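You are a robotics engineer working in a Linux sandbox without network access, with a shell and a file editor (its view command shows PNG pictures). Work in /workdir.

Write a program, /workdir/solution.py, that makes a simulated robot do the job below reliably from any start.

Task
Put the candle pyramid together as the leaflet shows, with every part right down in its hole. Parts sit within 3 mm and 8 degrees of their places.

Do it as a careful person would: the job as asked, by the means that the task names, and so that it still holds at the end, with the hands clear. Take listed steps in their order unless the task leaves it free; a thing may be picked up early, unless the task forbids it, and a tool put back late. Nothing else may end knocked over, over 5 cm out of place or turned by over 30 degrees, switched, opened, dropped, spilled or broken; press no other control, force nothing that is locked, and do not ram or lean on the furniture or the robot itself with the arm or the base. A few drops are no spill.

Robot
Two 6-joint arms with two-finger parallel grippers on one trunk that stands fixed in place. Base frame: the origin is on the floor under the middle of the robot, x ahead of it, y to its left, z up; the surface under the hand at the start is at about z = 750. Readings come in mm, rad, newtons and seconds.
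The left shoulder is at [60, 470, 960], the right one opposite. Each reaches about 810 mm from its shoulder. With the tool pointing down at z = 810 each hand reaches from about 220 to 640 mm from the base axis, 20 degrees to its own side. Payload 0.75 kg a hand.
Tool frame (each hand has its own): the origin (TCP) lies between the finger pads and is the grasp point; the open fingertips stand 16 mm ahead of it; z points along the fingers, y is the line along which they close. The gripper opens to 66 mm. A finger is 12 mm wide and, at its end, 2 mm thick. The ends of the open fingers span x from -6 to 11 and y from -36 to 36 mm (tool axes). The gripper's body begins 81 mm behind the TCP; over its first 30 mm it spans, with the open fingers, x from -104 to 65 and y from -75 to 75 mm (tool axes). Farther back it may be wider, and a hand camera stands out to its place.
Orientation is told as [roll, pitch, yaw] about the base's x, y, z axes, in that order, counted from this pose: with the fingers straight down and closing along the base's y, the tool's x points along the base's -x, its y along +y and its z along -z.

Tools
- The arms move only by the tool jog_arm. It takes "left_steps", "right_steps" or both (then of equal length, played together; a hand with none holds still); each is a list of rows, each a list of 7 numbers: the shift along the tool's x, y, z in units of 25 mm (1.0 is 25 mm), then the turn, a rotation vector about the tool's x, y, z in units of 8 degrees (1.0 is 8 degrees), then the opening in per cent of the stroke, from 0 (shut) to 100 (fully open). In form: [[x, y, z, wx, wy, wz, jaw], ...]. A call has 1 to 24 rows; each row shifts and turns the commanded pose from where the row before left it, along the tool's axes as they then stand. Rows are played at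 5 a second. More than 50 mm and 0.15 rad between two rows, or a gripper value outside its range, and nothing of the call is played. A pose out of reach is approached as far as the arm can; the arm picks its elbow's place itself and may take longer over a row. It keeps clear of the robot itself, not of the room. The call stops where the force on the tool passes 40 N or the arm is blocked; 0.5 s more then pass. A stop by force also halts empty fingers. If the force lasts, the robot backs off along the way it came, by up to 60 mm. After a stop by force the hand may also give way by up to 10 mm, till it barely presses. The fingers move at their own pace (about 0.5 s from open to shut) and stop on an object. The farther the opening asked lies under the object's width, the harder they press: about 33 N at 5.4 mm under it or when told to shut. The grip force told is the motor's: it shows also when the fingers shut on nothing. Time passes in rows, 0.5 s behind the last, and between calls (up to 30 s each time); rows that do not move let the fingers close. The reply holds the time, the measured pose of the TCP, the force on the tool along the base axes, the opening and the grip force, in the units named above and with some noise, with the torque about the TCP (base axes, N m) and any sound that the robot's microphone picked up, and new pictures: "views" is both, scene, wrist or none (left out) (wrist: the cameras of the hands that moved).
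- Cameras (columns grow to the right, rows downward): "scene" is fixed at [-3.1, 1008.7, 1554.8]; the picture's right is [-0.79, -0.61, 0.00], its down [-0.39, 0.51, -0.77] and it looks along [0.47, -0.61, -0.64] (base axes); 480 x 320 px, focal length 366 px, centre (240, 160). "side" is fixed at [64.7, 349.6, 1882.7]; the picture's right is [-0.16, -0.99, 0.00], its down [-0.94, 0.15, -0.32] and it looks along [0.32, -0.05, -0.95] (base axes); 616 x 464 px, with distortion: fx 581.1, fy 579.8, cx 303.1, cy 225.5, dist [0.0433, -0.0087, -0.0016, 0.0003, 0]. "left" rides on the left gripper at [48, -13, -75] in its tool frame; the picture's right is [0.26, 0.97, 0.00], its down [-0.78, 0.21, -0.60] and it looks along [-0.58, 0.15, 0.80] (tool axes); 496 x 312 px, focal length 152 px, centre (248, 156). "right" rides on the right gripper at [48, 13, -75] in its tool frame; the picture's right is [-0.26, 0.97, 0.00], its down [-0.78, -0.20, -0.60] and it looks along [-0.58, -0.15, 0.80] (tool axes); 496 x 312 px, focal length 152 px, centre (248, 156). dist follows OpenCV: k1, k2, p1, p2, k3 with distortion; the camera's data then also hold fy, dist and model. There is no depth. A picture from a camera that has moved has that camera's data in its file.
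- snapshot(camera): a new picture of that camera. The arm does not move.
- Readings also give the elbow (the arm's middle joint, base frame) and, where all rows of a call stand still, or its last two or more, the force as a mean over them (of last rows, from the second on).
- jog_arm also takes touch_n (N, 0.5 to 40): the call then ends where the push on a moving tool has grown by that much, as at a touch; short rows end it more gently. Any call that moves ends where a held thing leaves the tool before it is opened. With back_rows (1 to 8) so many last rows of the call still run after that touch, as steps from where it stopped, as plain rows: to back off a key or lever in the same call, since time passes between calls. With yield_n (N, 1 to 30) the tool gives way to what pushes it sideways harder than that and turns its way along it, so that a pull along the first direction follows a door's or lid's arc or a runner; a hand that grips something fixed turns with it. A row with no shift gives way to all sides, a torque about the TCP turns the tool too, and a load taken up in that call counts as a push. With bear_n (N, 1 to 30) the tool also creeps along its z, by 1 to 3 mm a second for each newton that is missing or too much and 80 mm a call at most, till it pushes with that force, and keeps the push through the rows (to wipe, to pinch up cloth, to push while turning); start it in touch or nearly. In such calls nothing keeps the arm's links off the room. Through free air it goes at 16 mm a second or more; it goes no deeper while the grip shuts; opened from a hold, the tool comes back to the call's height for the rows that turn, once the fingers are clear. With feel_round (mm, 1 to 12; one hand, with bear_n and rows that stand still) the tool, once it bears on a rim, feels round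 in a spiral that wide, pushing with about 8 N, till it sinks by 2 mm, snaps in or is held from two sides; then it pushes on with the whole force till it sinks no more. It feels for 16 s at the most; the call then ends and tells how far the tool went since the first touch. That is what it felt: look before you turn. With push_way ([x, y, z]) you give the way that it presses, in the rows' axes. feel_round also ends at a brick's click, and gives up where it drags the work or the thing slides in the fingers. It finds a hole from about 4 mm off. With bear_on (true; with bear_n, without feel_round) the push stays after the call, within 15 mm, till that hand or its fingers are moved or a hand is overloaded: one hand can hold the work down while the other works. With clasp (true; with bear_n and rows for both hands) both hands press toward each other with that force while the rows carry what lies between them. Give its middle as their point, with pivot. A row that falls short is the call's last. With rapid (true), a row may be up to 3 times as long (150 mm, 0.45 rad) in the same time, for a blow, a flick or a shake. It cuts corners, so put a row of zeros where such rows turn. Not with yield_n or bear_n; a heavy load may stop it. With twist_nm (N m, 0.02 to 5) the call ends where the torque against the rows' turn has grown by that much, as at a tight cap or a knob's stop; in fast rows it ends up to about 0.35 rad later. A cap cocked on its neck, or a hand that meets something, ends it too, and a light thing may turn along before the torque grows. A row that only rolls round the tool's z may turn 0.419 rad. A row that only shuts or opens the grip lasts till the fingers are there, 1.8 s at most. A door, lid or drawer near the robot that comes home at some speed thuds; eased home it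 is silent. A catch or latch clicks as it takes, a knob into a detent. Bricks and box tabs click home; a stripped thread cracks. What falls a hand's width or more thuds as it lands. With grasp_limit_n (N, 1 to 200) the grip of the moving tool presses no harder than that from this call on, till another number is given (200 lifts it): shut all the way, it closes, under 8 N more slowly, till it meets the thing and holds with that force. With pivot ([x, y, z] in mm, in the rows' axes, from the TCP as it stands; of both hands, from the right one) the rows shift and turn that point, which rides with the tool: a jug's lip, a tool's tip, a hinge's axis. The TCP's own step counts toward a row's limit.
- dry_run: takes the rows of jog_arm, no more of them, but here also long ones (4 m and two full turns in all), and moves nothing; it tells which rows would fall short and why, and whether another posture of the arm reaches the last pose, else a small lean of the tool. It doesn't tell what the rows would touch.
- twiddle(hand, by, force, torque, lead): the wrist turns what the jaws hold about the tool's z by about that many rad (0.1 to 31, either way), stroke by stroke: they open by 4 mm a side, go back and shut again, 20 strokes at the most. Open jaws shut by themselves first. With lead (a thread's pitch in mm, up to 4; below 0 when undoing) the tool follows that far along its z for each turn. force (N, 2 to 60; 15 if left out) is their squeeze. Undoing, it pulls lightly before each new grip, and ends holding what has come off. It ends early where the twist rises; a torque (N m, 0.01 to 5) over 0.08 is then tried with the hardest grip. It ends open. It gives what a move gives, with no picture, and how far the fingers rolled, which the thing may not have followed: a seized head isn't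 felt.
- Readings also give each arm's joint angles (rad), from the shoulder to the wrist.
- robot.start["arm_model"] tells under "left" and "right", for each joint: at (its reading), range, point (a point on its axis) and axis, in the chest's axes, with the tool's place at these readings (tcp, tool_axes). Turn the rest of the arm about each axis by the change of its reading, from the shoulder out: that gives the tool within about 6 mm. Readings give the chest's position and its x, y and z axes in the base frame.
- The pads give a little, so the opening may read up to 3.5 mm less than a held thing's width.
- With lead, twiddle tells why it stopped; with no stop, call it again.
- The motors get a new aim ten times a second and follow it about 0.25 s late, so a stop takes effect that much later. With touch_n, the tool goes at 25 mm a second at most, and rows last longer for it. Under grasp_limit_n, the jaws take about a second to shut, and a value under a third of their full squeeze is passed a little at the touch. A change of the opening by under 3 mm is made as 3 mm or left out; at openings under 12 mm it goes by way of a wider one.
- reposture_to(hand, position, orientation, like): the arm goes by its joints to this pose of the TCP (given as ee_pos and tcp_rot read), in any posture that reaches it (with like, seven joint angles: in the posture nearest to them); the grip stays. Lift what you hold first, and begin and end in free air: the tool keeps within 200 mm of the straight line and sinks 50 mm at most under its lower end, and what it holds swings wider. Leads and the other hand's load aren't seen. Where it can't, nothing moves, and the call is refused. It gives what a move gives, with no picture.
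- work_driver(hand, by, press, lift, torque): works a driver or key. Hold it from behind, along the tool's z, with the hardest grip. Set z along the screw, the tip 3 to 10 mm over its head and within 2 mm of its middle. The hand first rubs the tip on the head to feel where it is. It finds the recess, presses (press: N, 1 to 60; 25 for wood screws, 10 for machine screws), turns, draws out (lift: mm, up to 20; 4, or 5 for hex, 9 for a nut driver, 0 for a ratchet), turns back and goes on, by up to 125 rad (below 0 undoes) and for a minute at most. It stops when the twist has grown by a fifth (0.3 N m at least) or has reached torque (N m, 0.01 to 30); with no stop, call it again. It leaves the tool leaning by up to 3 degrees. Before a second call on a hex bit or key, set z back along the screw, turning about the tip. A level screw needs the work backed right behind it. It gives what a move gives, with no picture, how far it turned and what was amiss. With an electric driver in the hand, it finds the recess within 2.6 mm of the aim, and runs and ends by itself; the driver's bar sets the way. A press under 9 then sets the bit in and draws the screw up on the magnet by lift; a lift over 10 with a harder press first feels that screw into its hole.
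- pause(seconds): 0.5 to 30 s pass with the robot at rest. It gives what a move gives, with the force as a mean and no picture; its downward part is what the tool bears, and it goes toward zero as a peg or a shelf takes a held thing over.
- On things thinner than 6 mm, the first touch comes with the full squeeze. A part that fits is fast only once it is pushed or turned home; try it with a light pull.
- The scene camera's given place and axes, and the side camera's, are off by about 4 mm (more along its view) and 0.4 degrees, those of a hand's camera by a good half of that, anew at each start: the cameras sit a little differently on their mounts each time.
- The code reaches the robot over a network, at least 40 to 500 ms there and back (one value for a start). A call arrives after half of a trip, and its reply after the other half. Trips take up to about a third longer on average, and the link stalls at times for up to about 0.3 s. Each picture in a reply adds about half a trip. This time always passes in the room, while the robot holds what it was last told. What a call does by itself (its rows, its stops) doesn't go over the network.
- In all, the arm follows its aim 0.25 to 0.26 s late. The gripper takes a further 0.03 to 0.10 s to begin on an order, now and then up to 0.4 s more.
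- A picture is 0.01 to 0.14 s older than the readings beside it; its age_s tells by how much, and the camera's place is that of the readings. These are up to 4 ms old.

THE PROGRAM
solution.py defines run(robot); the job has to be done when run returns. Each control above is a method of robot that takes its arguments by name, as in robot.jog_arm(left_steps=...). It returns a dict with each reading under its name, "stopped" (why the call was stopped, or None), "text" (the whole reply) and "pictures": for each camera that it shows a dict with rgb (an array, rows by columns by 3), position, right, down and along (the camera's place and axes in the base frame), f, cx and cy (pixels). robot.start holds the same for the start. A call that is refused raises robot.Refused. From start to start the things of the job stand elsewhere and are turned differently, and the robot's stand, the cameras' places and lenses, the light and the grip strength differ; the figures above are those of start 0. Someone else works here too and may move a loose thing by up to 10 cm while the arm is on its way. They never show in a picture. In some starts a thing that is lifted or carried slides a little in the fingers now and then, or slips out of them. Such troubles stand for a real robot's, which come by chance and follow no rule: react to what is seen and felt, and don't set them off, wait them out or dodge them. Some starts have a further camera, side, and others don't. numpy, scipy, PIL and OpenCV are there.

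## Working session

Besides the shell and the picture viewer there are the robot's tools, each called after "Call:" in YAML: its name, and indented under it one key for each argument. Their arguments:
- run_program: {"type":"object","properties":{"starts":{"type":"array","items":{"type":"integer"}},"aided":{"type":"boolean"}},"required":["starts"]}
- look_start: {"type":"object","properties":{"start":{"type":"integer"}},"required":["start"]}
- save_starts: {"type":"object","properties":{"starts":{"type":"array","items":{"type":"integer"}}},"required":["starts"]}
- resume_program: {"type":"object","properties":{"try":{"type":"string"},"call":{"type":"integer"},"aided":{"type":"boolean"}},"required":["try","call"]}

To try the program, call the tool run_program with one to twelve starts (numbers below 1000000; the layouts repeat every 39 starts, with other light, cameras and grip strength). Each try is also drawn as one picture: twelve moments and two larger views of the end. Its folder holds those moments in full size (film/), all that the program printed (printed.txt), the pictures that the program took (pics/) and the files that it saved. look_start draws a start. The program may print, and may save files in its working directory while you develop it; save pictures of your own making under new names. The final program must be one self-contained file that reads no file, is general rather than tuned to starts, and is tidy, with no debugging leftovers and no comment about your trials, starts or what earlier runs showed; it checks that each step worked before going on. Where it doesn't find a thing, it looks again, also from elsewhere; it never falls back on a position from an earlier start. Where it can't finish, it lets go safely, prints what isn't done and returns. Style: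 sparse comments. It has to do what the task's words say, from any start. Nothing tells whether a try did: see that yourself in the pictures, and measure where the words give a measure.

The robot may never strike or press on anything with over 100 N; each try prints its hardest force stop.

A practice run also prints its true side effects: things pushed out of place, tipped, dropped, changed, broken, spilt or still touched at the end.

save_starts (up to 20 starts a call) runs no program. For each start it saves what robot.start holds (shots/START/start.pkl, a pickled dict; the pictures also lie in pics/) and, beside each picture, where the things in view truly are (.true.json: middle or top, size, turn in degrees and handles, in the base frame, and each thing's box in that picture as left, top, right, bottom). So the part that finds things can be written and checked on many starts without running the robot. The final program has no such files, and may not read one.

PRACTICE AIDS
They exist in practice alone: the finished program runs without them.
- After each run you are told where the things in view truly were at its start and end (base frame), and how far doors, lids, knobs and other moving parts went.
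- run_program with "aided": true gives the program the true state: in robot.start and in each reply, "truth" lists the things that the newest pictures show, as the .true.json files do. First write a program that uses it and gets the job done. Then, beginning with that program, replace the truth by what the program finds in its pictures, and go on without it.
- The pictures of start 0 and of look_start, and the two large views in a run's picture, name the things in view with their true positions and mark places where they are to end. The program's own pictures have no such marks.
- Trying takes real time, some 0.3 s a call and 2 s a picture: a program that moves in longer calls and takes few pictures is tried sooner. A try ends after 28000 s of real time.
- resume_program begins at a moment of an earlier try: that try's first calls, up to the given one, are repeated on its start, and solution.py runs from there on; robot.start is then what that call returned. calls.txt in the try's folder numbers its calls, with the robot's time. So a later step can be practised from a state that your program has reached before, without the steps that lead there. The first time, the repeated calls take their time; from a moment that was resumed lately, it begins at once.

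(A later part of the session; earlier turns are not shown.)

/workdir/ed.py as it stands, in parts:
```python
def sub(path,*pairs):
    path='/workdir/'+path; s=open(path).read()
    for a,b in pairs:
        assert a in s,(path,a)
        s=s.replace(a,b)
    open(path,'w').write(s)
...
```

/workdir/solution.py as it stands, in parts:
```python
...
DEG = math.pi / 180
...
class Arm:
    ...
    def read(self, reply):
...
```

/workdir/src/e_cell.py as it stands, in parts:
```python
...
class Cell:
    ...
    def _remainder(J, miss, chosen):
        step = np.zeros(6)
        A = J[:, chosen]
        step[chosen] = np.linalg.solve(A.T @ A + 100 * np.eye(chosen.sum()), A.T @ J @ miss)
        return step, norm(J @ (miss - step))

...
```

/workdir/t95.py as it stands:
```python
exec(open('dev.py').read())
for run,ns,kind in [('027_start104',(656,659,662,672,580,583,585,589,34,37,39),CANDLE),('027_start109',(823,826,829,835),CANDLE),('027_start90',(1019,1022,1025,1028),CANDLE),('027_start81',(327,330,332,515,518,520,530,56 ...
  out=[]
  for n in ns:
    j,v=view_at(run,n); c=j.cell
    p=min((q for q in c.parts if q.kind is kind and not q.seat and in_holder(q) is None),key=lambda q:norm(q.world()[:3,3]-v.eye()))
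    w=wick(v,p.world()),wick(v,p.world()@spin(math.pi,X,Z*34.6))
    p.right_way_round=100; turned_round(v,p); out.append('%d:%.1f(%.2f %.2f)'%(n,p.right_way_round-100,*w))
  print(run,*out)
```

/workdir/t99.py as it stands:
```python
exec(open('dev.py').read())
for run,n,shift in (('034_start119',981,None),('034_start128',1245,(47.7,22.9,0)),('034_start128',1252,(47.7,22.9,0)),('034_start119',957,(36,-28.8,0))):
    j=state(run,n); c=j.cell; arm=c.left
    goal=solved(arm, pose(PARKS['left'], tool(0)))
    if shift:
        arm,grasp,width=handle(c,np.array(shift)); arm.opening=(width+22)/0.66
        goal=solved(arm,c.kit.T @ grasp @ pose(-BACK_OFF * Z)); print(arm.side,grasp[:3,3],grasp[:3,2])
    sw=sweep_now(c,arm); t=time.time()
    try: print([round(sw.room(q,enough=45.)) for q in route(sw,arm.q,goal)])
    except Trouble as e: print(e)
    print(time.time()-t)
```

```bash
cd /workdir && cat src/e_cell.py
```

```text
# ---------------------------------------------------------------- the robot in its room

MAT_HEIGHT, LEAFLET_AT = 762.0, 127.0
KIT, BASE = kit_shape(), base_shape()
ROOM = Shape().box(TABLE, (-265, 135), (-560, 520), (-40, -12), edges=False).box(
    OTHER, (0, 6), (-232, 197), (-10, 300), pose((LEAFLET_AT, 0, -2), rot(Y * 22 * DEG)), edges=False).done()

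STAND = Shape().box(OTHER, (-250, 172), (-620, 620), (-260, -126), edges=False).lathe(
    OTHER, [(85, -126), (85, 30)], (60, 470, 0)).lathe(OTHER, [(85, -126), (85, 30)], (60, -470, 0)).done()


class Trouble(Exception):
    pass


class Lost(Trouble):
    """A part isn't where it was believed to be."""

    def __init__(self, part):
        super().__init__('the %s is not where it was' % part.kind.name)
        self.part = part


class Part:
    """A part that lies loose on the kit, hangs in an arm's hand or sits in its seat."""

    def __init__(self, kind, T, cov, on):
        self.kind, self.node, self.tries, self.moves = kind, Node(None, None, kind.shape), 0, 0
        self.right_way_round = 2.5
        self.rest(T, cov, on)

    def world(self):
        return self.node.world() if self.arm is None else self.arm.hand() @ self.node.T

    def rest(self, T, cov, on, seat=None):
        self.node.T, self.node.parent = inv(on.world()) @ T, on
        self.cov, self.arm, self.seat = cov, None, seat

    def hang(self, arm, T, cov):
        self.node.T, self.node.parent = T, arm.node
        self.cov, self.arm, self.seat = cov, arm, None


class Seat:
    """A place for a part on the kit or on another part.

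    `gates` are the heights over it where the part meets a rim, `drop` is the height at which it is let go, and
    `turn` is how far the hub has to be turned first to bring a slot here."""

    def __init__(self, T, gates, on, final=False, drop=0.0, turn=0.0):
        self.T, self.gates, self.on, self.final, self.drop, self.turn = T, gates, on, final, drop, turn
        self.cost = drop / 3 + (1 + abs(turn) * 0.8 if turn else 0)

    def world(self):
        return self.on.world() @ self.T


class Cell:
    def __init__(self, robot):
        self.robot, self.parts, self.hazards, self.failed, self.mats = robot, [], [], [], {}
        self.left, self.right = self.arms = Arm(robot, 'left'), Arm(robot, 'right')
        self.kit, self.room = Node(np.eye(4), None, KIT), Node(np.eye(4), None, ROOM)
        self.base = Node(np.eye(4), self.kit, BASE)
        self.fixtures = [self.kit, self.base]
        self.stand = Node(pose(robot.start['chest position']), None, STAND)
        self.fixed = {name: Node(camera_pose(p)) for name, p in robot.start['pictures'].items()
                      if name not in ('left', 'right')}

    def other(self, arm):
        return self.right if arm is self.left else self.left

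    def held(self, arm):
        return next((part for part in self.parts if part.arm is arm), None)

    def riders(self, part):
        return [p for p in self.parts if p.node.parent is part.node]

    def forget(self, part):
        for rider in self.riders(part):
            rider.rest(rider.world(), rider.cov, self.kit)
        self.parts = [p for p in self.parts if p is not part]

    def call(self, name, **arguments):
        try:
            reply = getattr(self.robot, name)(**arguments)
        except self.robot.Refused as error:
            self.left.in_step = self.right.in_step = False
            raise Trouble('refused: %s' % error)
        if 'left_ee_pos' in reply:
            for arm in self.arms:
                arm.read(reply)
        return reply

    def play(self, arm, aims, **options):
        """Sends a row for each aim, given as joint angles. Tells whether all were played."""
        rows, T, ahead = [], arm.fk(arm.aim), list(aims)
        while ahead:
            step = inv(T) @ arm.fk(ahead[0])
            shift, turn = step[:3, 3], rotvec(step[:3, :3])
            if norm(shift) > 48 or norm(turn) > 0.14 or np.abs(ahead[0] - arm.aim).max() > 0.15:
                ahead.insert(0, (arm.aim + ahead[0]) / 2)
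            else:
                rows.append([*(shift / 25).tolist(), *(turn / (8 * DEG)).tolist(), arm.opening])
                T, arm.aim = arm.fk(ahead[0]), ahead.pop(0)
        for k in range(0, len(rows), 24):
            reply = self.call('jog_arm', **{arm.side + '_steps': rows[k:k + 24]}, **options)
            arm.in_step = not reply['stopped'] and 'out of reach' not in reply['text']
            if self.held(arm) and arm.width < 1.2:
                raise Lost(self.held(arm))
            if not arm.in_step:
                return False
        return True

    def resync(self, arm):
        """Sets the commanded pose, which is unknown at first and after a stop, to where the arm rests."""
        aim = arm.q - arm.lags(arm.q).mean(0)
        T = arm.fk(aim)
        R = T[:3, :3] @ np.diag([-1.0, 1, -1])
        turn = [math.atan2(R[2, 1], R[2, 2]), -math.asin(R[2, 0]), math.atan2(R[1, 0], R[0, 0])]
        self.call('reposture_to', hand=arm.side, position=T[:3, 3].tolist(), orientation=turn,
                  like=np.insert(aim * arm.signs, 2, 0).tolist())
        arm.aim, arm.in_step = aim, True

    def follow(self, arm, path, **options):
        """Takes the joints through these readings, leading each by its friction, and leaves them slack there."""
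        if not arm.in_step:
            self.resync(arm)
        aims, last, way = [], arm.q, np.zeros(6)
        for q in path:
            moving = np.abs(q - last) > 0.05 * DEG
            way, last = np.where(moving, np.sign(q - last), way), np.where(moving, q, last)
            down, up = arm.lags(q)
            aims.append(q - (down + up) / 2 + way * (down - up) / 2)
        far = np.abs(path[-1] - arm.q) > 1.5 * DEG
        done = self.play(arm, aims + [aims[-1], path[-1] - (down + up) / 2], **options)
        if done and np.abs(arm.q - path[-1]).max() < 1.2 * DEG:
            arm.lag += 0.15 * np.array([way < 0, way > 0]) * far * (arm.q - path[-1])
            arm.lag = np.clip(arm.lag, LAG - LAG_RANGE, LAG + LAG_RANGE)
        return done

    def settle(self, arm, goal, tolerance, point, loose=np.zeros(3)):
        """Frees the sticking joints with short kicks till a point on the tool is in place; `loose` matters less."""
        J, extra = arm.jacobian(goal, point), np.zeros(6)
        J = np.vstack([(np.eye(3) - 0.75 * np.outer(loose, loose)) @ J[:3], 35 * J[3:]])
        for _ in range(8):
            miss = goal - arm.q
            if norm(J[:3] @ miss) < tolerance and norm(J[3:] @ miss) < max(tolerance / 2, 0.4):
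                return
            best = min((np.array(c, bool) for c in itertools.product((0, 1), repeat=6) if 0 < sum(c) <= 5),
                       key=lambda c: self._remainder(J, miss, c)[1] ** 2 + 0.07 * c.sum() + ((J * c * 0.06 * DEG) ** 2).sum())
            step = self._remainder(J, miss, best)[0]
            down, up = arm.lags(arm.q)
            rest, way = arm.q - (down + up) / 2, np.sign(step)
            kick, before = way * ((down - up) / 2 + extra) + step, arm.q
            if not self.play(arm, [rest + kick, rest + kick, rest + step]):
                raise Trouble('the %s arm is held up' % arm.side)
            extra = np.where(best, np.where((arm.q - before) * way < 0.3 * np.abs(step), extra + 0.08 * DEG, 0), extra)

    @staticmethod
    def _remainder(J, miss, chosen):
        step = np.zeros(6)
        A = J[:, chosen]
        step[chosen] = np.linalg.solve(A.T @ A + 100 * np.eye(chosen.sum()), A.T @ J @ miss)
        return step, norm(J @ (miss - step))

    def grip(self, arm, width, **options):
        arm.opening = float(np.clip(width / 0.66, 0, 100))
        self.call('jog_arm', **{arm.side + '_steps': [[0] * 6 + [arm.opening]] * 3}, **options)

    def mat(self, name, picture):
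        if name not in self.mats:
            colour = mat_colour(picture['rgb'])
            if colour is None:
                return next(iter(self.mats.values()), np.array([85.0, 115, 85]))
            self.mats[name] = colour
        return self.mats[name]

    def calibrate(self):
        """Finds how each hand camera sits, from its view of the fingers at several openings."""
        cameras, views = [Node(arm.mount, Node(np.eye(4))) for arm in self.arms], ([], [])
        for opening in (22, 55, 100):
            rows = [[0] * 6 + [opening]] * 4
            pictures = self.call('jog_arm', left_steps=rows, right_steps=rows, views='wrist')['pictures']
            for arm, camera, seen in zip(self.arms, cameras, views):
                picture, fingers = pictures[arm.side], finger_nodes(camera.parent, arm.width)
                seen.append(View(picture, camera, self.mat(arm.side, picture), fingers, camera.parent))
        for arm, camera, seen in zip(self.arms, cameras, views):
            fingers = [b for view in seen for b in view.bodies]
            align(seen, fingers, camera, spread(2.5, 0.1))
            fit(seen, fingers, {camera: (arm.mount, spread(2.5, 0.12))}, ROUGH[1:] + FINE)
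            arm.mount = camera.T

    def stage(self):
        """Fresh nodes for the hands as they stand, and all that a camera may see."""
        bodies = [*self.fixtures, self.room, self.stand]
        for arm in self.arms:
            arm.node = Node(arm.hand())
            bodies += finger_nodes(arm.node, arm.width) + [Node(T, None, LINK) for T in arm.links()]
            arm.body = Node(np.eye(4), arm.node, PALM)
            bodies.append(arm.body)
        for part in self.parts:
            if part.arm:
                part.node.parent = part.arm.node
        return bodies + [part.node for part in self.parts]

    def dress(self, views):
        """Brings earlier views up to date with the parts that are known now."""
        shapes = [kind.shape for kind in KINDS]
        for view in views:
            view.bodies = [b for b in view.bodies if b.shape not in shapes] + [p.node for p in self.parts if not p.arm]
        return views

    def search_kit(self, views):
        """Matches the kit's plan against the fixed cameras' pictures, laid flat on the table."""
        cell, half = 5.0, 110
        x, y = np.mgrid[-400:1400:cell, -900:1300:cell]
        floor = np.stack([x, y, np.full(x.shape, MAT_HEIGHT)], -1)
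        green, brown = np.zeros((2, *x.shape), np.float32)
        for view in views:
            uv, depth = view.project(floor)
            seen = view.inside(uv) & (depth > 0)
            mat, wood = view.lookup(MAT, uv), np.maximum(view.lookup(RACK, uv), view.lookup(BOARD, uv))
            green += seen * (mat - 0.7 * view.lookup(TABLE, uv))
            brown += seen * wood
        u, v = np.mgrid[-half:half + 1, -half:half + 1] * cell
        eye = np.array([0, 0, 2e4])
        rays = unit(np.stack([u, v, 0 * u], -1).reshape(-1, 3) - eye)
        plan = cast([(KIT, np.eye(4)), (BASE, self.base.T)], eye, rays)[1].reshape(u.shape)
        rim = cv2.dilate((plan != OTHER).astype(np.uint8), np.ones((13, 13))) & (plan == OTHER)
        plans = (plan == MAT) - 2.0 * rim, 3.0 * ((plan == RACK) | (plan == BOARD))
        best = -np.inf
        for turn in range(0, 360, 3):
            warp = cv2.getRotationMatrix2D((half, half), turn, 1)
            score = sum(cv2.matchTemplate(seen, cv2.warpAffine(p.astype(np.float32), warp, p.shape), cv2.TM_CCORR)
                        for seen, p in zip((green, brown), plans))
            if score.max() > best:
                best, (i, j) = score.max(), np.unravel_index(score.argmax(), score.shape)
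                self.kit.T = pose(floor[i + half, j + half], rot(Z * turn * DEG))

    def find_kit(self):
        views = self.overview()
        self.search_kit(views)
        align(views, self.fixtures, self.kit, sliding(10, 2))
        priors = {self.kit: (self.kit.T, sliding(10, 2)), **{v.camera: (v.camera.T, spread(5, 0.5)) for v in views}}
        fit(views, self.fixtures, priors, ROUGH + FINE)
        self.room.T = self.kit.T
        return support(views, self.fixtures)[0] > 0.4

    def follow_kit(self, views):
        """Finds the kit again after it has been shifted."""
        align(views, self.fixtures, self.kit, sliding(6, 3))
        fit(views, self.fixtures, {self.kit: (self.kit.T, sliding(6, 3))}, ROUGH + FINE)

    def search_base(self, views):
        """Tries places all over the mat for the pyramid's base, which stands loose on it."""
        before, found = self.base.T, []
        places = np.array(list(itertools.product(range(-130, 131, 5), range(-130, 131, 5), [0])))
        rings = [(BOARD, np.c_[polygon(75, 20) + polygon(95, 28), np.full(48, BOARD_TOP)]),
                 (MAT, np.c_[polygon(122, 32), np.zeros(32)])]
        score = sum(view.lookup(colour, view.project(apply(self.kit.T, places[:, None] + ring))[0]).sum(1)
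                    for view in views for colour, ring in rings)
        for turn in range(-45, 45, 10):
            self.base.T = pose(places[score.argmax()], rot(Z * turn * DEG) @ before[:3, :3])
            fit(views, [self.base], {self.base: (self.base.T, sliding(6, 6))}, ROUGH[2:] + FINE)
            found.append((support(views, [self.base])[0], turn, self.base.T))
        self.base.T = max(found)[2]

    def check_kit(self):
        """Tells whether the kit and the base still stand where they did, and finds them if not."""
        views, same = self.overview(), True
        for node, searches in ((self.kit, (self.search_kit, self.follow_kit)), (self.base, (self.search_base,))):
            before, score = node.T, support(views, [node])[0]
            for search in searches:
                search(views)
            if support(views, [node])[0] < max(score + 0.15, 0.45):
                node.T = before
            else:
                same = False
                for arm in self.arms:
                    arm.lose_bearings()
        return same

    def overview(self):
        pictures = {name: self.call('snapshot', camera=name)['pictures'][name] for name in self.fixed}
        bodies = self.stage()
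        return [View(p, self.fixed[name], self.mat(name, p), list(bodies)) for name, p in pictures.items()]

    def look(self, arm, pressed=False):
        """Takes the hand's picture and finds the hand's true place against the kit; a pressed one teaches nothing."""
        picture = self.call('snapshot', camera=arm.side)['pictures'][arm.side]
        bodies = [body for body in self.stage() if body is not arm.body]
        view = View(picture, Node(arm.mount, arm.node), self.mat(arm.side, picture), bodies, arm.node)
        mean, cov = arm.belief()
        cov = cov + pressed * spread(2, 0.6)
        vague, base, tried = np.trace(cov[3:, 3:]) > (1.2 * DEG) ** 2, self.base.T, []
        for handicap, astray, pushed in ((0, 0, False), (0.02, 1, False), (0.08, 0, True), (0.04, 4, False)):
            arm.node.T, self.base.T = mean, base
            drift = sliding(8, 4) if pushed else sliding(0.4 + 0.4 * pressed, 0.2)
            if vague or astray:
                align([view], self.fixtures, arm.node, cov + spread(5, 0.7) * astray, 900)
            if pushed:
                fit([view], [self.kit], {arm.node: (mean, cov)}, ROUGH[2:] + FINE[:2])
                align([view], [self.base], self.base, drift)
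            found = fit([view], self.fixtures, {arm.node: (mean, cov), self.base: (base, drift)}, ROUGH[1:] + FINE)
            score, count = support([view], self.fixtures)
            tried.append((score - handicap, handicap, score, count, arm.node.T, self.base.T, found[arm.node]))
            if all(good > 0.58 or n < 25 for good, n in (support([view], [node]) for node in self.fixtures)):
                break
        view.score, count, T, self.base.T, doubt = max(tried)[2:]
        view.sure = view.score > 0.55 and count > 28
        arm.node.T, self.base.T = (T, self.base.T) if view.sure else (mean, base)
        if view.sure and not pressed:
            arm.learn(T, doubt)
        return view
```

```bash
cd /workdir && cat > /tmp/e3.py <<'EOF'
import sys; sys.path.insert(0,'/workdir')
from ed import *
sub('src/e_cell.py',
('''            best = min((np.array(c, bool) for c in itertools.product((0, 1), repeat=6) if 0 < sum(c) <= 5),
                       key=lambda c: self._remainder(J, miss, c)[1] ** 2 + 0.07 * c.sum() + ((J * c * 0.06 * DEG) ** 2).sum())
''','''            best = min(choices, key=lambda chosen: self._remainder(J, miss, chosen)[1] ** 2 + 0.07 * chosen.sum()
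                       + ((J * chosen * 0.06 * DEG) ** 2).sum())
'''),
('''        for _ in range(8):
            miss = goal - arm.q
''','''        choices = [np.array(c, bool) for c in itertools.product((0, 1), repeat=6) if 0 < sum(c) <= 5]
        for _ in range(8):
            miss = goal - arm.q
'''))
EOF
python /tmp/e3.py; awk 'length>120{print FILENAME":"FNR}' src/*.py; sh build.sh dev_trace.py dev_log.py && python -c "exec(open('solution.py').read())" && timeout 500 python t59.py | tail -4; python t99.py 2>&1 | head -3; python t95.py 2>&1 | tail -3
```

```text
29 == survey 19 seated 0
29 == take snow disc l [-170,-136,0] tilt 1 g [0,40] 0 tool 1 c 0.3 t 49 wall 16 20 base [0.1,0.1]

19 [524.53 288.36 762.  ]
[-1, 6, 12, 15, 19, 25, 32, 39, 45, 45]
1.5899837017059326
left [-162.5  170.    23. ] [ 0.  0. -1.]
027_start109 823:15.5(1.20 0.00) 826:10.3(0.42 0.00) 829:18.6(0.97 0.00) 835:17.4(1.10 0.00)
027_start90 1019:8.7(0.50 0.00) 1022:4.4(0.48 0.00) 1025:12.6(0.58 0.01) 1028:7.1(0.16 0.00)
027_start81 327:16.3(0.02 0.16) 330:20.5(0.00 0.36) 332:30.3(0.01 0.24) 515:-6.9(0.06 0.12) 518:-2.0(0.02 0.00) 520:-2.0(0.00 0.00) 530:-4.9(0.03 0.00) 563:-2.7(0.00 0.01) 566:-3.2(0.00 0.00) 568:-5.2(0.00 0.00)
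```

Call:
run_program:
  starts: [177,134,135,136,137,140,141,144,145,147,149,153]
  aided: true

```text
start 177: the program ran to its end; ended at 3260 s after 1989 calls; force stops 0; side effects: none; picture: runs/035_start177/film.png
truly, at the start (base frame, mm): snow disc middle [405.0, 5.0, 787.0], turned -90.0 degrees; wooden fir middle [396.0, 260.0, 794.0], turned -169.0 degrees; wooden snowman middle [537.0, -20.0, 793.0], turned 8.0 degrees; turned post middle [410.0, 310.0, 838.0], turned -90.0 degrees; pyramid candle middle [410.0, -105.0, 797.0], turned -90.0 degrees; turned post middle [490.0, 310.0, 838.0], turned -90.0 degrees; pyramid candle middle [490.0, -105.0, 797.0], turned -90.0 degrees; turned post middle [570.0, 310.0, 838.0], turned -90.0 degrees; pyramid candle middle [570.0, -105.0, 797.0], turned -90.0 degrees; turned post middle [650.0, 310.0, 838.0], turned -90.0 degrees; pyramid candle middle [650.0, -105.0, 797.0], turned -90.0 degrees; cross frame middle [602.0, 497.0, 767.0], turned 143.0 degrees; hub shaft middle [615.0, -28.0, 795.0], turned -113.0 degrees; wooden vane middle [390.0, 444.0, 777.0], turned 90.0 degrees; wooden vane middle [480.0, 444.0, 777.0], turned 90.0 degrees; wooden vane middle [390.0, -225.0, 777.0], turned -90.0 degrees
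truly, at the end (base frame, mm): snow disc middle [552.0, 131.0, 793.0], turned -72.0 degrees; wooden fir middle [562.0, 99.0, 821.0], turned 88.0 degrees; wooden snowman middle [541.0, 163.0, 820.0], turned 47.0 degrees; turned post middle [503.0, 179.0, 838.0], turned -104.0 degrees; pyramid candle middle [634.0, 132.0, 819.0], turned -79.0 degrees; turned post middle [599.0, 180.0, 838.0], turned -98.0 degrees; pyramid candle middle [552.0, 48.0, 819.0], turned 21.0 degrees; turned post middle [600.0, 84.0, 838.0], turned -111.0 degrees; pyramid candle middle [551.0, 214.0, 819.0], turned -161.0 degrees; turned post middle [504.0, 83.0, 838.0], turned -122.0 degrees; pyramid candle middle [469.0, 131.0, 819.0], turned -40.0 degrees; cross frame middle [552.0, 132.0, 897.0], turned 90.0 degrees; hub shaft middle [552.0, 131.0, 887.0], turned 105.0 degrees; wooden vane middle [502.0, 80.0, 946.0], turned -135.0 degrees; wooden vane middle [571.0, 62.0, 946.0], turned -75.0 degrees; wooden vane middle [602.0, 182.0, 946.0], turned 45.0 degrees
trouble: the vane is not where it was
trouble: the vane is not where it was
trouble: the vane is not right down
trouble: the vane is not where it was
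trouble: the vane is not where it was
the pyramid is complete

start 134: the program ran to its end; ended at 1828 s after 1274 calls; force stops 1, the hardest at 40 N; side effects: none; picture: runs/035_start134/film.png
truly, at the start (base frame, mm): snow disc middle [295.0, 127.0, 783.0], turned 103.0 degrees; wooden fir middle [308.0, 438.0, 794.0], turned 148.0 degrees; wooden snowman middle [359.0, 324.0, 793.0], turned 178.0 degrees; turned post middle [360.0, 410.0, 838.0], turned -90.0 degrees; pyramid candle middle [360.0, -5.0, 797.0], turned -90.0 degrees; turned post middle [440.0, 410.0, 838.0], turned -90.0 degrees; pyramid candle middle [440.0, -5.0, 797.0], turned -90.0 degrees; turned post middle [520.0, 410.0, 838.0], turned -90.0 degrees; pyramid candle middle [520.0, -5.0, 797.0], turned -90.0 degrees; turned post middle [600.0, 410.0, 838.0], turned -90.0 degrees; pyramid candle middle [600.0, -5.0, 797.0], turned -90.0 degrees; cross frame middle [571.0, 597.0, 767.0], turned -22.0 degrees; hub shaft middle [544.0, 57.0, 795.0], turned -178.0 degrees; wooden vane middle [340.0, 544.0, 777.0], turned 90.0 degrees; wooden vane middle [430.0, 544.0, 777.0], turned 90.0 degrees; wooden vane middle [340.0, -125.0, 777.0], turned -90.0 degrees
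truly, at the end (base frame, mm): snow disc middle [499.0, 241.0, 793.0], turned -122.0 degrees; wooden fir middle [517.0, 269.0, 821.0], turned -125.0 degrees; wooden snowman middle [481.0, 212.0, 820.0], turned 39.0 degrees; turned post middle [450.0, 288.0, 838.0], turned -100.0 degrees; pyramid candle middle [582.0, 242.0, 819.0], turned -79.0 degrees; turned post middle [547.0, 194.0, 838.0], turned -89.0 degrees; pyramid candle middle [499.0, 158.0, 819.0], turned 20.0 degrees; turned post middle [547.0, 289.0, 838.0], turned -106.0 degrees; pyramid candle middle [498.0, 324.0, 819.0], turned -129.0 degrees; turned post middle [451.0, 192.0, 838.0], turned -118.0 degrees; pyramid candle middle [416.0, 240.0, 819.0], turned -100.0 degrees; cross frame middle [499.0, 241.0, 897.0], turned -89.0 degrees; hub shaft middle [499.0, 241.0, 887.0], turned -3.0 degrees; wooden vane middle [532.0, 178.0, 946.0], turned -63.0 degrees; wooden vane middle [428.0, 244.0, 946.0], turned 177.0 degrees; wooden vane middle [538.0, 301.0, 946.0], turned 57.0 degrees
the pyramid is complete

start 135: the program ran to its end; ended at 1553 s after 989 calls; force stops 0; side effects: none; picture: runs/035_start135/film.png
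truly, at the start (base frame, mm): snow disc middle [355.0, 105.0, 787.0], turned -90.0 degrees; wooden fir middle [306.0, 198.0, 794.0], turned 130.0 degrees; wooden snowman middle [335.0, 350.0, 793.0], turned -152.0 degrees; turned post middle [360.0, 410.0, 838.0], turned -90.0 degrees; pyramid candle middle [360.0, -5.0, 797.0], turned -90.0 degrees; turned post middle [440.0, 410.0, 838.0], turned -90.0 degrees; pyramid candle middle [440.0, -5.0, 797.0], turned -90.0 degrees; turned post middle [520.0, 410.0, 838.0], turned -90.0 degrees; pyramid candle middle [520.0, -5.0, 797.0], turned -90.0 degrees; turned post middle [600.0, 410.0, 838.0], turned -90.0 degrees; pyramid candle middle [600.0, -5.0, 797.0], turned -90.0 degrees; cross frame middle [599.0, 541.0, 767.0], turned -152.0 degrees; hub shaft middle [589.0, 63.0, 848.0], turned -90.0 degrees; wooden vane middle [318.0, 588.0, 764.0], turned 35.0 degrees; wooden vane middle [430.0, 544.0, 777.0], turned 90.0 degrees; wooden vane middle [312.0, -158.0, 764.0], turned 39.0 degrees
truly, at the end (base frame, mm): snow disc middle [525.0, 239.0, 793.0], turned -70.0 degrees; wooden fir middle [537.0, 208.0, 821.0], turned 160.0 degrees; wooden snowman middle [513.0, 271.0, 820.0], turned 72.0 degrees; turned post middle [572.0, 191.0, 838.0], turned -111.0 degrees; pyramid candle middle [608.0, 239.0, 819.0], turned -79.0 degrees; turned post middle [573.0, 287.0, 838.0], turned -104.0 degrees; pyramid candle middle [525.0, 156.0, 819.0], turned 10.0 degrees; turned post middle [477.0, 191.0, 838.0], turned -105.0 degrees; pyramid candle middle [525.0, 322.0, 819.0], turned -120.0 degrees; turned post middle [476.0, 287.0, 838.0], turned -99.0 degrees; pyramid candle middle [442.0, 240.0, 819.0], turned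 -100.0 degrees; cross frame middle [525.0, 239.0, 897.0], turned 180.0 degrees; hub shaft middle [776.0, 631.0, 773.0], turned -174.0 degrees; wooden vane middle [318.0, 588.0, 764.0], turned 35.0 degrees; wooden vane middle [430.0, 544.0, 777.0], turned 90.0 degrees; wooden vane middle [312.0, -158.0, 764.0], turned 39.0 degrees
trouble: the hub shaft hangs badly in the hand
trouble: a hub shaft is missing
trouble: a hub shaft is missing
trouble: a hub shaft is missing
trouble: a hub shaft is missing
trouble: a hub shaft is missing
trouble: a hub shaft is missing
not done: 1 x hub shaft, 6 x vane

start 136: the program ran to its end; ended at 2088 s after 1420 calls; force stops 0; side effects: none; picture: runs/035_start136/film.png
truly, at the start (base frame, mm): snow disc middle [305.0, 81.0, 783.0], turned 176.0 degrees; wooden fir middle [320.0, 352.0, 794.0], turned 95.0 degrees; wooden snowman middle [547.0, 457.0, 793.0], turned -42.0 degrees; turned post middle [360.0, 410.0, 838.0], turned -90.0 degrees; pyramid candle middle [360.0, -5.0, 797.0], turned -90.0 degrees; turned post middle [440.0, 410.0, 838.0], turned -90.0 degrees; pyramid candle middle [440.0, -5.0, 797.0], turned -90.0 degrees; turned post middle [520.0, 410.0, 838.0], turned -90.0 degrees; pyramid candle middle [520.0, -5.0, 797.0], turned -90.0 degrees; turned post middle [600.0, 410.0, 838.0], turned -90.0 degrees; pyramid candle middle [600.0, -5.0, 797.0], turned -90.0 degrees; cross frame middle [593.0, 569.0, 767.0], turned 169.0 degrees; hub shaft middle [565.0, 58.0, 795.0], turned -107.0 degrees; wooden vane middle [310.0, 536.0, 764.0], turned 42.0 degrees; wooden vane middle [430.0, 544.0, 777.0], turned 90.0 degrees; wooden vane middle [340.0, -125.0, 777.0], turned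 -90.0 degrees
truly, at the end (base frame, mm): snow disc middle [524.0, 241.0, 793.0], turned -39.0 degrees; wooden fir middle [550.0, 219.0, 821.0], turned -46.0 degrees; wooden snowman middle [498.0, 262.0, 820.0], turned -4.0 degrees; turned post middle [572.0, 288.0, 838.0], turned -92.0 degrees; pyramid candle middle [607.0, 240.0, 819.0], turned -77.0 degrees; turned post middle [572.0, 192.0, 838.0], turned -114.0 degrees; pyramid candle middle [523.0, 157.0, 819.0], turned 25.0 degrees; turned post middle [476.0, 192.0, 838.0], turned -117.0 degrees; pyramid candle middle [524.0, 323.0, 819.0], turned -120.0 degrees; turned post middle [476.0, 288.0, 838.0], turned -86.0 degrees; pyramid candle middle [441.0, 241.0, 819.0], turned -10.0 degrees; cross frame middle [524.0, 240.0, 897.0], turned 90.0 degrees; hub shaft middle [523.0, 241.0, 887.0], turned 142.0 degrees; wooden vane middle [467.0, 285.0, 946.0], turned 142.0 degrees; wooden vane middle [589.0, 268.0, 946.0], turned 22.0 degrees; wooden vane middle [514.0, 170.0, 946.0], turned -98.0 degrees
trouble: the cross frame is not where it was
trouble: the hub shaft is not where it was
trouble: the vane hangs badly in the hand
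the pyramid is complete

start 137: the program ran to its end; ended at 2322 s after 1453 calls; force stops 0; side effects: none; picture: runs/035_start137/film.png
truly, at the start (base frame, mm): snow disc middle [452.0, 71.0, 786.0], turned -87.0 degrees; wooden fir middle [321.0, 395.0, 794.0], turned 96.0 degrees; wooden snowman middle [349.0, 46.0, 793.0], turned 137.0 degrees; turned post middle [360.0, 410.0, 838.0], turned -90.0 degrees; pyramid candle middle [360.0, -5.0, 797.0], turned -90.0 degrees; turned post middle [440.0, 410.0, 838.0], turned -90.0 degrees; pyramid candle middle [440.0, -5.0, 797.0], turned -90.0 degrees; turned post middle [520.0, 410.0, 838.0], turned -90.0 degrees; pyramid candle middle [520.0, -5.0, 797.0], turned -90.0 degrees; turned post middle [600.0, 410.0, 838.0], turned -90.0 degrees; pyramid candle middle [600.0, -5.0, 797.0], turned -90.0 degrees; cross frame middle [580.0, 590.0, 767.0], turned -2.0 degrees; hub shaft middle [589.0, 64.0, 848.0], turned -90.0 degrees; wooden vane middle [340.0, 544.0, 777.0], turned 90.0 degrees; wooden vane middle [430.0, 545.0, 777.0], turned 90.0 degrees; wooden vane middle [340.0, -125.0, 777.0], turned -90.0 degrees
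truly, at the end (base frame, mm): snow disc middle [498.0, 237.0, 793.0], turned -58.0 degrees; wooden fir middle [516.0, 208.0, 821.0], turned 39.0 degrees; wooden snowman middle [480.0, 266.0, 820.0], turned 163.0 degrees; turned post middle [547.0, 284.0, 838.0], turned -96.0 degrees; pyramid candle middle [581.0, 235.0, 819.0], turned -80.0 degrees; turned post middle [545.0, 188.0, 838.0], turned -103.0 degrees; pyramid candle middle [497.0, 154.0, 819.0], turned 19.0 degrees; turned post middle [449.0, 190.0, 838.0], turned -116.0 degrees; pyramid candle middle [500.0, 320.0, 819.0], turned -132.0 degrees; turned post middle [451.0, 286.0, 838.0], turned -101.0 degrees; pyramid candle middle [415.0, 239.0, 819.0], turned 149.0 degrees; cross frame middle [498.0, 237.0, 897.0], turned -1.0 degrees; hub shaft middle [498.0, 237.0, 887.0], turned -82.0 degrees; wooden vane middle [432.0, 264.0, 946.0], turned 158.0 degrees; wooden vane middle [565.0, 211.0, 946.0], turned -22.0 degrees; wooden vane middle [509.0, 167.0, 946.0], turned -82.0 degrees
trouble: the snow disc is not where it was
trouble: the candle is not where it was
trouble: the vane hangs badly in the hand
the pyramid is complete

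start 140: the program ran to its end; ended at 2667 s after 1637 calls; force stops 0; side effects: none; picture: runs/035_start140/film.png
truly, at the start (base frame, mm): snow disc middle [304.0, 129.0, 783.0], turned -59.0 degrees; wooden fir middle [356.0, 339.0, 794.0], turned -74.0 degrees; wooden snowman middle [457.0, 86.0, 793.0], turned 69.0 degrees; turned post middle [360.0, 410.0, 838.0], turned -90.0 degrees; pyramid candle middle [360.0, -5.0, 797.0], turned -90.0 degrees; turned post middle [440.0, 410.0, 838.0], turned -90.0 degrees; pyramid candle middle [440.0, -5.0, 797.0], turned -90.0 degrees; turned post middle [520.0, 410.0, 838.0], turned -90.0 degrees; pyramid candle middle [520.0, -5.0, 797.0], turned -90.0 degrees; turned post middle [600.0, 410.0, 838.0], turned -90.0 degrees; pyramid candle middle [600.0, -5.0, 797.0], turned -90.0 degrees; cross frame middle [632.0, 594.0, 767.0], turned -132.0 degrees; hub shaft middle [589.0, 63.0, 848.0], turned -90.0 degrees; wooden vane middle [340.0, 544.0, 777.0], turned 90.0 degrees; wooden vane middle [430.0, 544.0, 777.0], turned 90.0 degrees; wooden vane middle [326.0, -120.0, 767.0], turned 6.0 degrees
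truly, at the end (base frame, mm): snow disc middle [498.0, 242.0, 793.0], turned -83.0 degrees; wooden fir middle [502.0, 208.0, 821.0], turned 170.0 degrees; wooden snowman middle [494.0, 276.0, 820.0], turned 85.0 degrees; pyramid candle middle [581.0, 240.0, 819.0], turned -81.0 degrees; turned post middle [547.0, 288.0, 838.0], turned -100.0 degrees; pyramid candle middle [496.0, 159.0, 819.0], turned 2.0 degrees; turned post middle [448.0, 195.0, 838.0], turned -110.0 degrees; pyramid candle middle [500.0, 325.0, 819.0], turned -110.0 degrees; turned post middle [451.0, 291.0, 838.0], turned -101.0 degrees; pyramid candle middle [415.0, 244.0, 819.0], turned -101.0 degrees; cross frame middle [498.0, 242.0, 897.0], turned 178.0 degrees; hub shaft middle [499.0, 243.0, 887.0], turned -89.0 degrees; wooden vane middle [436.0, 277.0, 946.0], turned 151.0 degrees; wooden vane middle [561.0, 208.0, 946.0], turned -29.0 degrees; wooden vane middle [437.0, 206.0, 946.0], turned -149.0 degrees; wooden vane middle [500.0, 171.0, 946.0], turned -89.0 degrees
trouble: the vane does not go in
the pyramid is complete

start 141: the program ran to its end; ended at 2648 s after 1661 calls; force stops 0; side effects: none; picture: runs/035_start141/film.png
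truly, at the start (base frame, mm): snow disc middle [355.0, 146.0, 785.0], turned 179.0 degrees; wooden fir middle [483.0, 510.0, 794.0], turned -9.0 degrees; wooden snowman middle [307.0, 261.0, 793.0], turned 38.0 degrees; turned post middle [360.0, 410.0, 838.0], turned -90.0 degrees; pyramid candle middle [360.0, -5.0, 797.0], turned -90.0 degrees; turned post middle [440.0, 410.0, 838.0], turned -90.0 degrees; pyramid candle middle [440.0, -5.0, 797.0], turned -90.0 degrees; turned post middle [520.0, 410.0, 838.0], turned -90.0 degrees; pyramid candle middle [520.0, -5.0, 797.0], turned -90.0 degrees; turned post middle [600.0, 410.0, 838.0], turned -90.0 degrees; pyramid candle middle [600.0, -5.0, 797.0], turned -90.0 degrees; cross frame middle [620.0, 602.0, 767.0], turned -8.0 degrees; hub shaft middle [496.0, 74.0, 795.0], turned 38.0 degrees; wooden vane middle [340.0, 544.0, 777.0], turned 90.0 degrees; wooden vane middle [430.0, 545.0, 777.0], turned 90.0 degrees; wooden vane middle [323.0, -154.0, 764.0], turned -6.0 degrees
truly, at the end (base frame, mm): snow disc middle [443.0, 192.0, 793.0], turned 177.0 degrees; wooden fir middle [477.0, 190.0, 821.0], turned -22.0 degrees; wooden snowman middle [409.0, 194.0, 820.0], turned 55.0 degrees; turned post middle [490.0, 144.0, 838.0], turned -109.0 degrees; pyramid candle middle [525.0, 192.0, 819.0], turned -79.0 degrees; turned post middle [490.0, 240.0, 838.0], turned -98.0 degrees; pyramid candle middle [443.0, 109.0, 819.0], turned 29.0 degrees; turned post middle [394.0, 144.0, 838.0], turned -109.0 degrees; pyramid candle middle [442.0, 275.0, 819.0], turned -89.0 degrees; turned post middle [394.0, 240.0, 838.0], turned -98.0 degrees; pyramid candle middle [359.0, 192.0, 819.0], turned 0.0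 degrees; cross frame middle [443.0, 192.0, 897.0], turned -90.0 degrees; hub shaft middle [443.0, 192.0, 887.0], turned 151.0 degrees; wooden vane middle [380.0, 227.0, 946.0], turned 151.0 degrees; wooden vane middle [505.0, 157.0, 946.0], turned -29.0 degrees; wooden vane middle [443.0, 120.0, 946.0], turned -89.0 degrees
trouble: out of the reach of the left arm
the pyramid is complete

start 144: the program ran to its end; ended at 2140 s after 1578 calls; force stops 0; side effects: none; picture: runs/035_start144/film.png
truly, at the start (base frame, mm): snow disc middle [307.0, 172.0, 783.0], turned -151.0 degrees; wooden fir middle [436.0, 30.0, 794.0], turned -177.0 degrees; wooden snowman middle [343.0, 355.0, 793.0], turned 81.0 degrees; turned post middle [360.0, 410.0, 838.0], turned -90.0 degrees; pyramid candle middle [360.0, -5.0, 797.0], turned -90.0 degrees; turned post middle [440.0, 410.0, 838.0], turned -90.0 degrees; pyramid candle middle [440.0, -5.0, 797.0], turned -90.0 degrees; turned post middle [520.0, 410.0, 838.0], turned -90.0 degrees; pyramid candle middle [520.0, -5.0, 797.0], turned -90.0 degrees; turned post middle [600.0, 410.0, 838.0], turned -90.0 degrees; pyramid candle middle [600.0, -5.0, 797.0], turned -90.0 degrees; cross frame middle [629.0, 523.0, 767.0], turned 112.0 degrees; hub shaft middle [564.0, 84.0, 795.0], turned -38.0 degrees; wooden vane middle [302.0, 498.0, 767.0], turned -61.0 degrees; wooden vane middle [430.0, 545.0, 777.0], turned 90.0 degrees; wooden vane middle [340.0, -125.0, 777.0], turned -90.0 degrees
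truly, at the end (base frame, mm): snow disc middle [502.0, 239.0, 793.0], turned 179.0 degrees; wooden fir middle [536.0, 238.0, 821.0], turned -150.0 degrees; wooden snowman middle [468.0, 239.0, 820.0], turned -42.0 degrees; turned post middle [453.0, 192.0, 838.0], turned -110.0 degrees; pyramid candle middle [586.0, 237.0, 819.0], turned -90.0 degrees; turned post middle [549.0, 190.0, 838.0], turned -110.0 degrees; pyramid candle middle [500.0, 156.0, 819.0], turned 4.0 degrees; turned post middle [552.0, 286.0, 838.0], turned -99.0 degrees; pyramid candle middle [505.0, 322.0, 819.0], turned -113.0 degrees; turned post middle [455.0, 288.0, 838.0], turned -100.0 degrees; pyramid candle middle [419.0, 241.0, 819.0], turned -12.0 degrees; cross frame middle [503.0, 239.0, 897.0], turned 89.0 degrees; hub shaft middle [503.0, 239.0, 887.0], turned -69.0 degrees; wooden vane middle [432.0, 250.0, 946.0], turned 171.0 degrees; wooden vane middle [573.0, 228.0, 946.0], turned -9.0 degrees; wooden vane middle [528.0, 172.0, 946.0], turned -69.0 degrees
the pyramid is complete

start 145: the program ran to its end; ended at 2103 s after 1225 calls; force stops 0; side effects: none; picture: runs/035_start145/film.png
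truly, at the start (base frame, mm): snow disc middle [295.0, 151.0, 783.0], turned 175.0 degrees; wooden fir middle [387.0, 315.0, 794.0], turned -168.0 degrees; wooden snowman middle [310.0, 500.0, 793.0], turned -63.0 degrees; turned post middle [360.0, 460.0, 838.0], turned -90.0 degrees; pyramid candle middle [360.0, 45.0, 797.0], turned -90.0 degrees; turned post middle [440.0, 460.0, 838.0], turned -90.0 degrees; pyramid candle middle [440.0, 45.0, 797.0], turned -90.0 degrees; turned post middle [520.0, 460.0, 838.0], turned -90.0 degrees; pyramid candle middle [520.0, 45.0, 797.0], turned -90.0 degrees; turned post middle [600.0, 460.0, 838.0], turned -90.0 degrees; pyramid candle middle [600.0, 45.0, 797.0], turned -90.0 degrees; cross frame middle [613.0, 600.0, 767.0], turned 21.0 degrees; hub shaft middle [589.0, 113.0, 848.0], turned -90.0 degrees; wooden vane middle [340.0, 594.0, 777.0], turned 90.0 degrees; wooden vane middle [430.0, 594.0, 777.0], turned 90.0 degrees; wooden vane middle [340.0, -75.0, 777.0], turned -90.0 degrees
truly, at the end (base frame, mm): snow disc middle [502.0, 287.0, 793.0], turned -46.0 degrees; wooden fir middle [526.0, 263.0, 821.0], turned -165.0 degrees; wooden snowman middle [479.0, 312.0, 820.0], turned -1.0 degrees; turned post middle [457.0, 337.0, 838.0], turned -113.0 degrees; pyramid candle middle [498.0, 204.0, 819.0], turned 17.0 degrees; turned post middle [452.0, 241.0, 838.0], turned -122.0 degrees; pyramid candle middle [585.0, 283.0, 819.0], turned 7.0 degrees; turned post middle [552.0, 333.0, 838.0], turned -103.0 degrees; pyramid candle middle [506.0, 370.0, 819.0], turned -161.0 degrees; turned post middle [548.0, 237.0, 838.0], turned -113.0 degrees; pyramid candle middle [420.0, 291.0, 819.0], turned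 -43.0 degrees; cross frame middle [502.0, 287.0, 897.0], turned -2.0 degrees; hub shaft middle [502.0, 288.0, 887.0], turned -72.0 degrees; wooden vane middle [432.0, 303.0, 946.0], turned 168.0 degrees; wooden vane middle [572.0, 273.0, 946.0], turned -12.0 degrees; wooden vane middle [454.0, 235.0, 946.0], turned -132.0 degrees
the pyramid is complete

start 147: the program ran to its end; ended at 2210 s after 1430 calls; force stops 0; side effects: none; picture: runs/035_start147/film.png
truly, at the start (base frame, mm): snow disc middle [313.0, 214.0, 786.0], turned -126.0 degrees; wooden fir middle [315.0, 341.0, 794.0], turned -176.0 degrees; wooden snowman middle [399.0, 24.0, 793.0], turned -78.0 degrees; turned post middle [360.0, 410.0, 838.0], turned -90.0 degrees; pyramid candle middle [360.0, -5.0, 797.0], turned -90.0 degrees; turned post middle [440.0, 410.0, 838.0], turned -90.0 degrees; pyramid candle middle [440.0, -5.0, 797.0], turned -90.0 degrees; turned post middle [520.0, 410.0, 838.0], turned -90.0 degrees; pyramid candle middle [520.0, -5.0, 797.0], turned -89.0 degrees; turned post middle [600.0, 410.0, 838.0], turned -90.0 degrees; pyramid candle middle [600.0, -5.0, 797.0], turned -90.0 degrees; cross frame middle [549.0, 548.0, 767.0], turned 10.0 degrees; hub shaft middle [538.0, 77.0, 795.0], turned -3.0 degrees; wooden vane middle [340.0, 544.0, 777.0], turned 90.0 degrees; wooden vane middle [430.0, 544.0, 777.0], turned 90.0 degrees; wooden vane middle [340.0, -125.0, 777.0], turned -90.0 degrees
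truly, at the end (base frame, mm): snow disc middle [493.0, 238.0, 793.0], turned -110.0 degrees; wooden fir middle [481.0, 207.0, 821.0], turned 22.0 degrees; wooden snowman middle [505.0, 270.0, 820.0], turned -54.0 degrees; turned post middle [540.0, 190.0, 838.0], turned -109.0 degrees; pyramid candle middle [576.0, 237.0, 819.0], turned -79.0 degrees; turned post middle [542.0, 285.0, 838.0], turned -104.0 degrees; pyramid candle middle [491.0, 156.0, 819.0], turned 19.0 degrees; turned post middle [444.0, 191.0, 838.0], turned -108.0 degrees; pyramid candle middle [410.0, 241.0, 819.0], turned -11.0 degrees; turned post middle [446.0, 288.0, 838.0], turned -109.0 degrees; pyramid candle middle [495.0, 322.0, 819.0], turned -160.0 degrees; cross frame middle [493.0, 239.0, 897.0], turned -1.0 degrees; hub shaft middle [493.0, 238.0, 887.0], turned 31.0 degrees; wooden vane middle [555.0, 275.0, 946.0], turned 31.0 degrees; wooden vane middle [431.0, 273.0, 946.0], turned 151.0 degrees; wooden vane middle [495.0, 167.0, 946.0], turned -89.0 degrees
trouble: the vane hangs badly in the hand
the pyramid is complete

start 149: the program ran to its end; ended at 1898 s after 1307 calls; force stops 0; side effects: none; picture: runs/035_start149/film.png
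truly, at the start (base frame, mm): snow disc middle [355.0, 205.0, 787.0], turned -90.0 degrees; wooden fir middle [392.0, 377.0, 794.0], turned 58.0 degrees; wooden snowman middle [321.0, 437.0, 793.0], turned 163.0 degrees; turned post middle [360.0, 510.0, 838.0], turned -90.0 degrees; pyramid candle middle [360.0, 95.0, 797.0], turned -90.0 degrees; turned post middle [440.0, 510.0, 838.0], turned -90.0 degrees; pyramid candle middle [440.0, 95.0, 797.0], turned -90.0 degrees; turned post middle [520.0, 510.0, 838.0], turned -90.0 degrees; pyramid candle middle [520.0, 95.0, 797.0], turned -90.0 degrees; turned post middle [600.0, 510.0, 838.0], turned -90.0 degrees; pyramid candle middle [600.0, 95.0, 797.0], turned -90.0 degrees; cross frame middle [560.0, 637.0, 767.0], turned -61.0 degrees; hub shaft middle [477.0, 177.0, 784.0], turned -115.0 degrees; wooden vane middle [340.0, 644.0, 777.0], turned 90.0 degrees; wooden vane middle [430.0, 644.0, 777.0], turned 90.0 degrees; wooden vane middle [340.0, -25.0, 777.0], turned -90.0 degrees
truly, at the end (base frame, mm): snow disc middle [504.0, 346.0, 793.0], turned -73.0 degrees; wooden fir middle [515.0, 313.0, 821.0], turned -84.0 degrees; wooden snowman middle [495.0, 378.0, 820.0], turned 31.0 degrees; turned post middle [554.0, 300.0, 838.0], turned -117.0 degrees; pyramid candle middle [587.0, 349.0, 819.0], turned -88.0 degrees; turned post middle [458.0, 296.0, 838.0], turned -120.0 degrees; pyramid candle middle [508.0, 263.0, 819.0], turned 22.0 degrees; turned post middle [455.0, 392.0, 838.0], turned -103.0 degrees; pyramid candle middle [501.0, 429.0, 819.0], turned -149.0 degrees; turned post middle [551.0, 396.0, 838.0], turned -99.0 degrees; pyramid candle middle [421.0, 343.0, 819.0], turned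 -48.0 degrees; cross frame middle [505.0, 346.0, 897.0], turned -88.0 degrees; hub shaft middle [505.0, 345.0, 887.0], turned 82.0 degrees; wooden vane middle [448.0, 389.0, 946.0], turned 142.0 degrees; wooden vane middle [515.0, 416.0, 946.0], turned 82.0 degrees; wooden vane middle [562.0, 302.0, 946.0], turned -38.0 degrees
the pyramid is complete

start 153: the program ran to its end; ended at 1728 s after 1282 calls; force stops 0; side effects: none; picture: runs/035_start153/film.png
truly, at the start (base frame, mm): snow disc middle [346.0, 67.0, 785.0], turned -4.0 degrees; wooden fir middle [514.0, 100.0, 794.0], turned 83.0 degrees; wooden snowman middle [352.0, 195.0, 793.0], turned -60.0 degrees; turned post middle [360.0, 410.0, 838.0], turned -90.0 degrees; pyramid candle middle [360.0, -5.0, 797.0], turned -90.0 degrees; turned post middle [440.0, 410.0, 838.0], turned -90.0 degrees; pyramid candle middle [440.0, -5.0, 797.0], turned -90.0 degrees; turned post middle [520.0, 410.0, 838.0], turned -90.0 degrees; pyramid candle middle [520.0, -5.0, 797.0], turned -90.0 degrees; turned post middle [600.0, 410.0, 838.0], turned -90.0 degrees; pyramid candle middle [600.0, -5.0, 797.0], turned -90.0 degrees; cross frame middle [629.0, 538.0, 767.0], turned 121.0 degrees; hub shaft middle [589.0, 63.0, 848.0], turned -90.0 degrees; wooden vane middle [340.0, 544.0, 777.0], turned 90.0 degrees; wooden vane middle [430.0, 544.0, 777.0], turned 90.0 degrees; wooden vane middle [340.0, -125.0, 777.0], turned -90.0 degrees
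truly, at the end (base frame, mm): snow disc middle [500.0, 250.0, 793.0], turned 43.0 degrees; wooden fir middle [525.0, 273.0, 821.0], turned 135.0 degrees; wooden snowman middle [475.0, 227.0, 820.0], turned -34.0 degrees; turned post middle [549.0, 202.0, 838.0], turned -92.0 degrees; pyramid candle middle [584.0, 251.0, 819.0], turned -78.0 degrees; turned post middle [548.0, 298.0, 838.0], turned -97.0 degrees; pyramid candle middle [501.0, 167.0, 819.0], turned 21.0 degrees; turned post middle [453.0, 201.0, 838.0], turned -109.0 degrees; pyramid candle middle [499.0, 333.0, 819.0], turned -119.0 degrees; turned post middle [452.0, 297.0, 838.0], turned -98.0 degrees; pyramid candle middle [418.0, 249.0, 819.0], turned -99.0 degrees; cross frame middle [500.0, 250.0, 897.0], turned 91.0 degrees; hub shaft middle [500.0, 250.0, 887.0], turned -70.0 degrees; wooden vane middle [429.0, 263.0, 946.0], turned 170.0 degrees; wooden vane middle [570.0, 237.0, 946.0], turned -10.0 degrees; wooden vane middle [524.0, 183.0, 946.0], turned -70.0 degrees
the pyramid is complete
```

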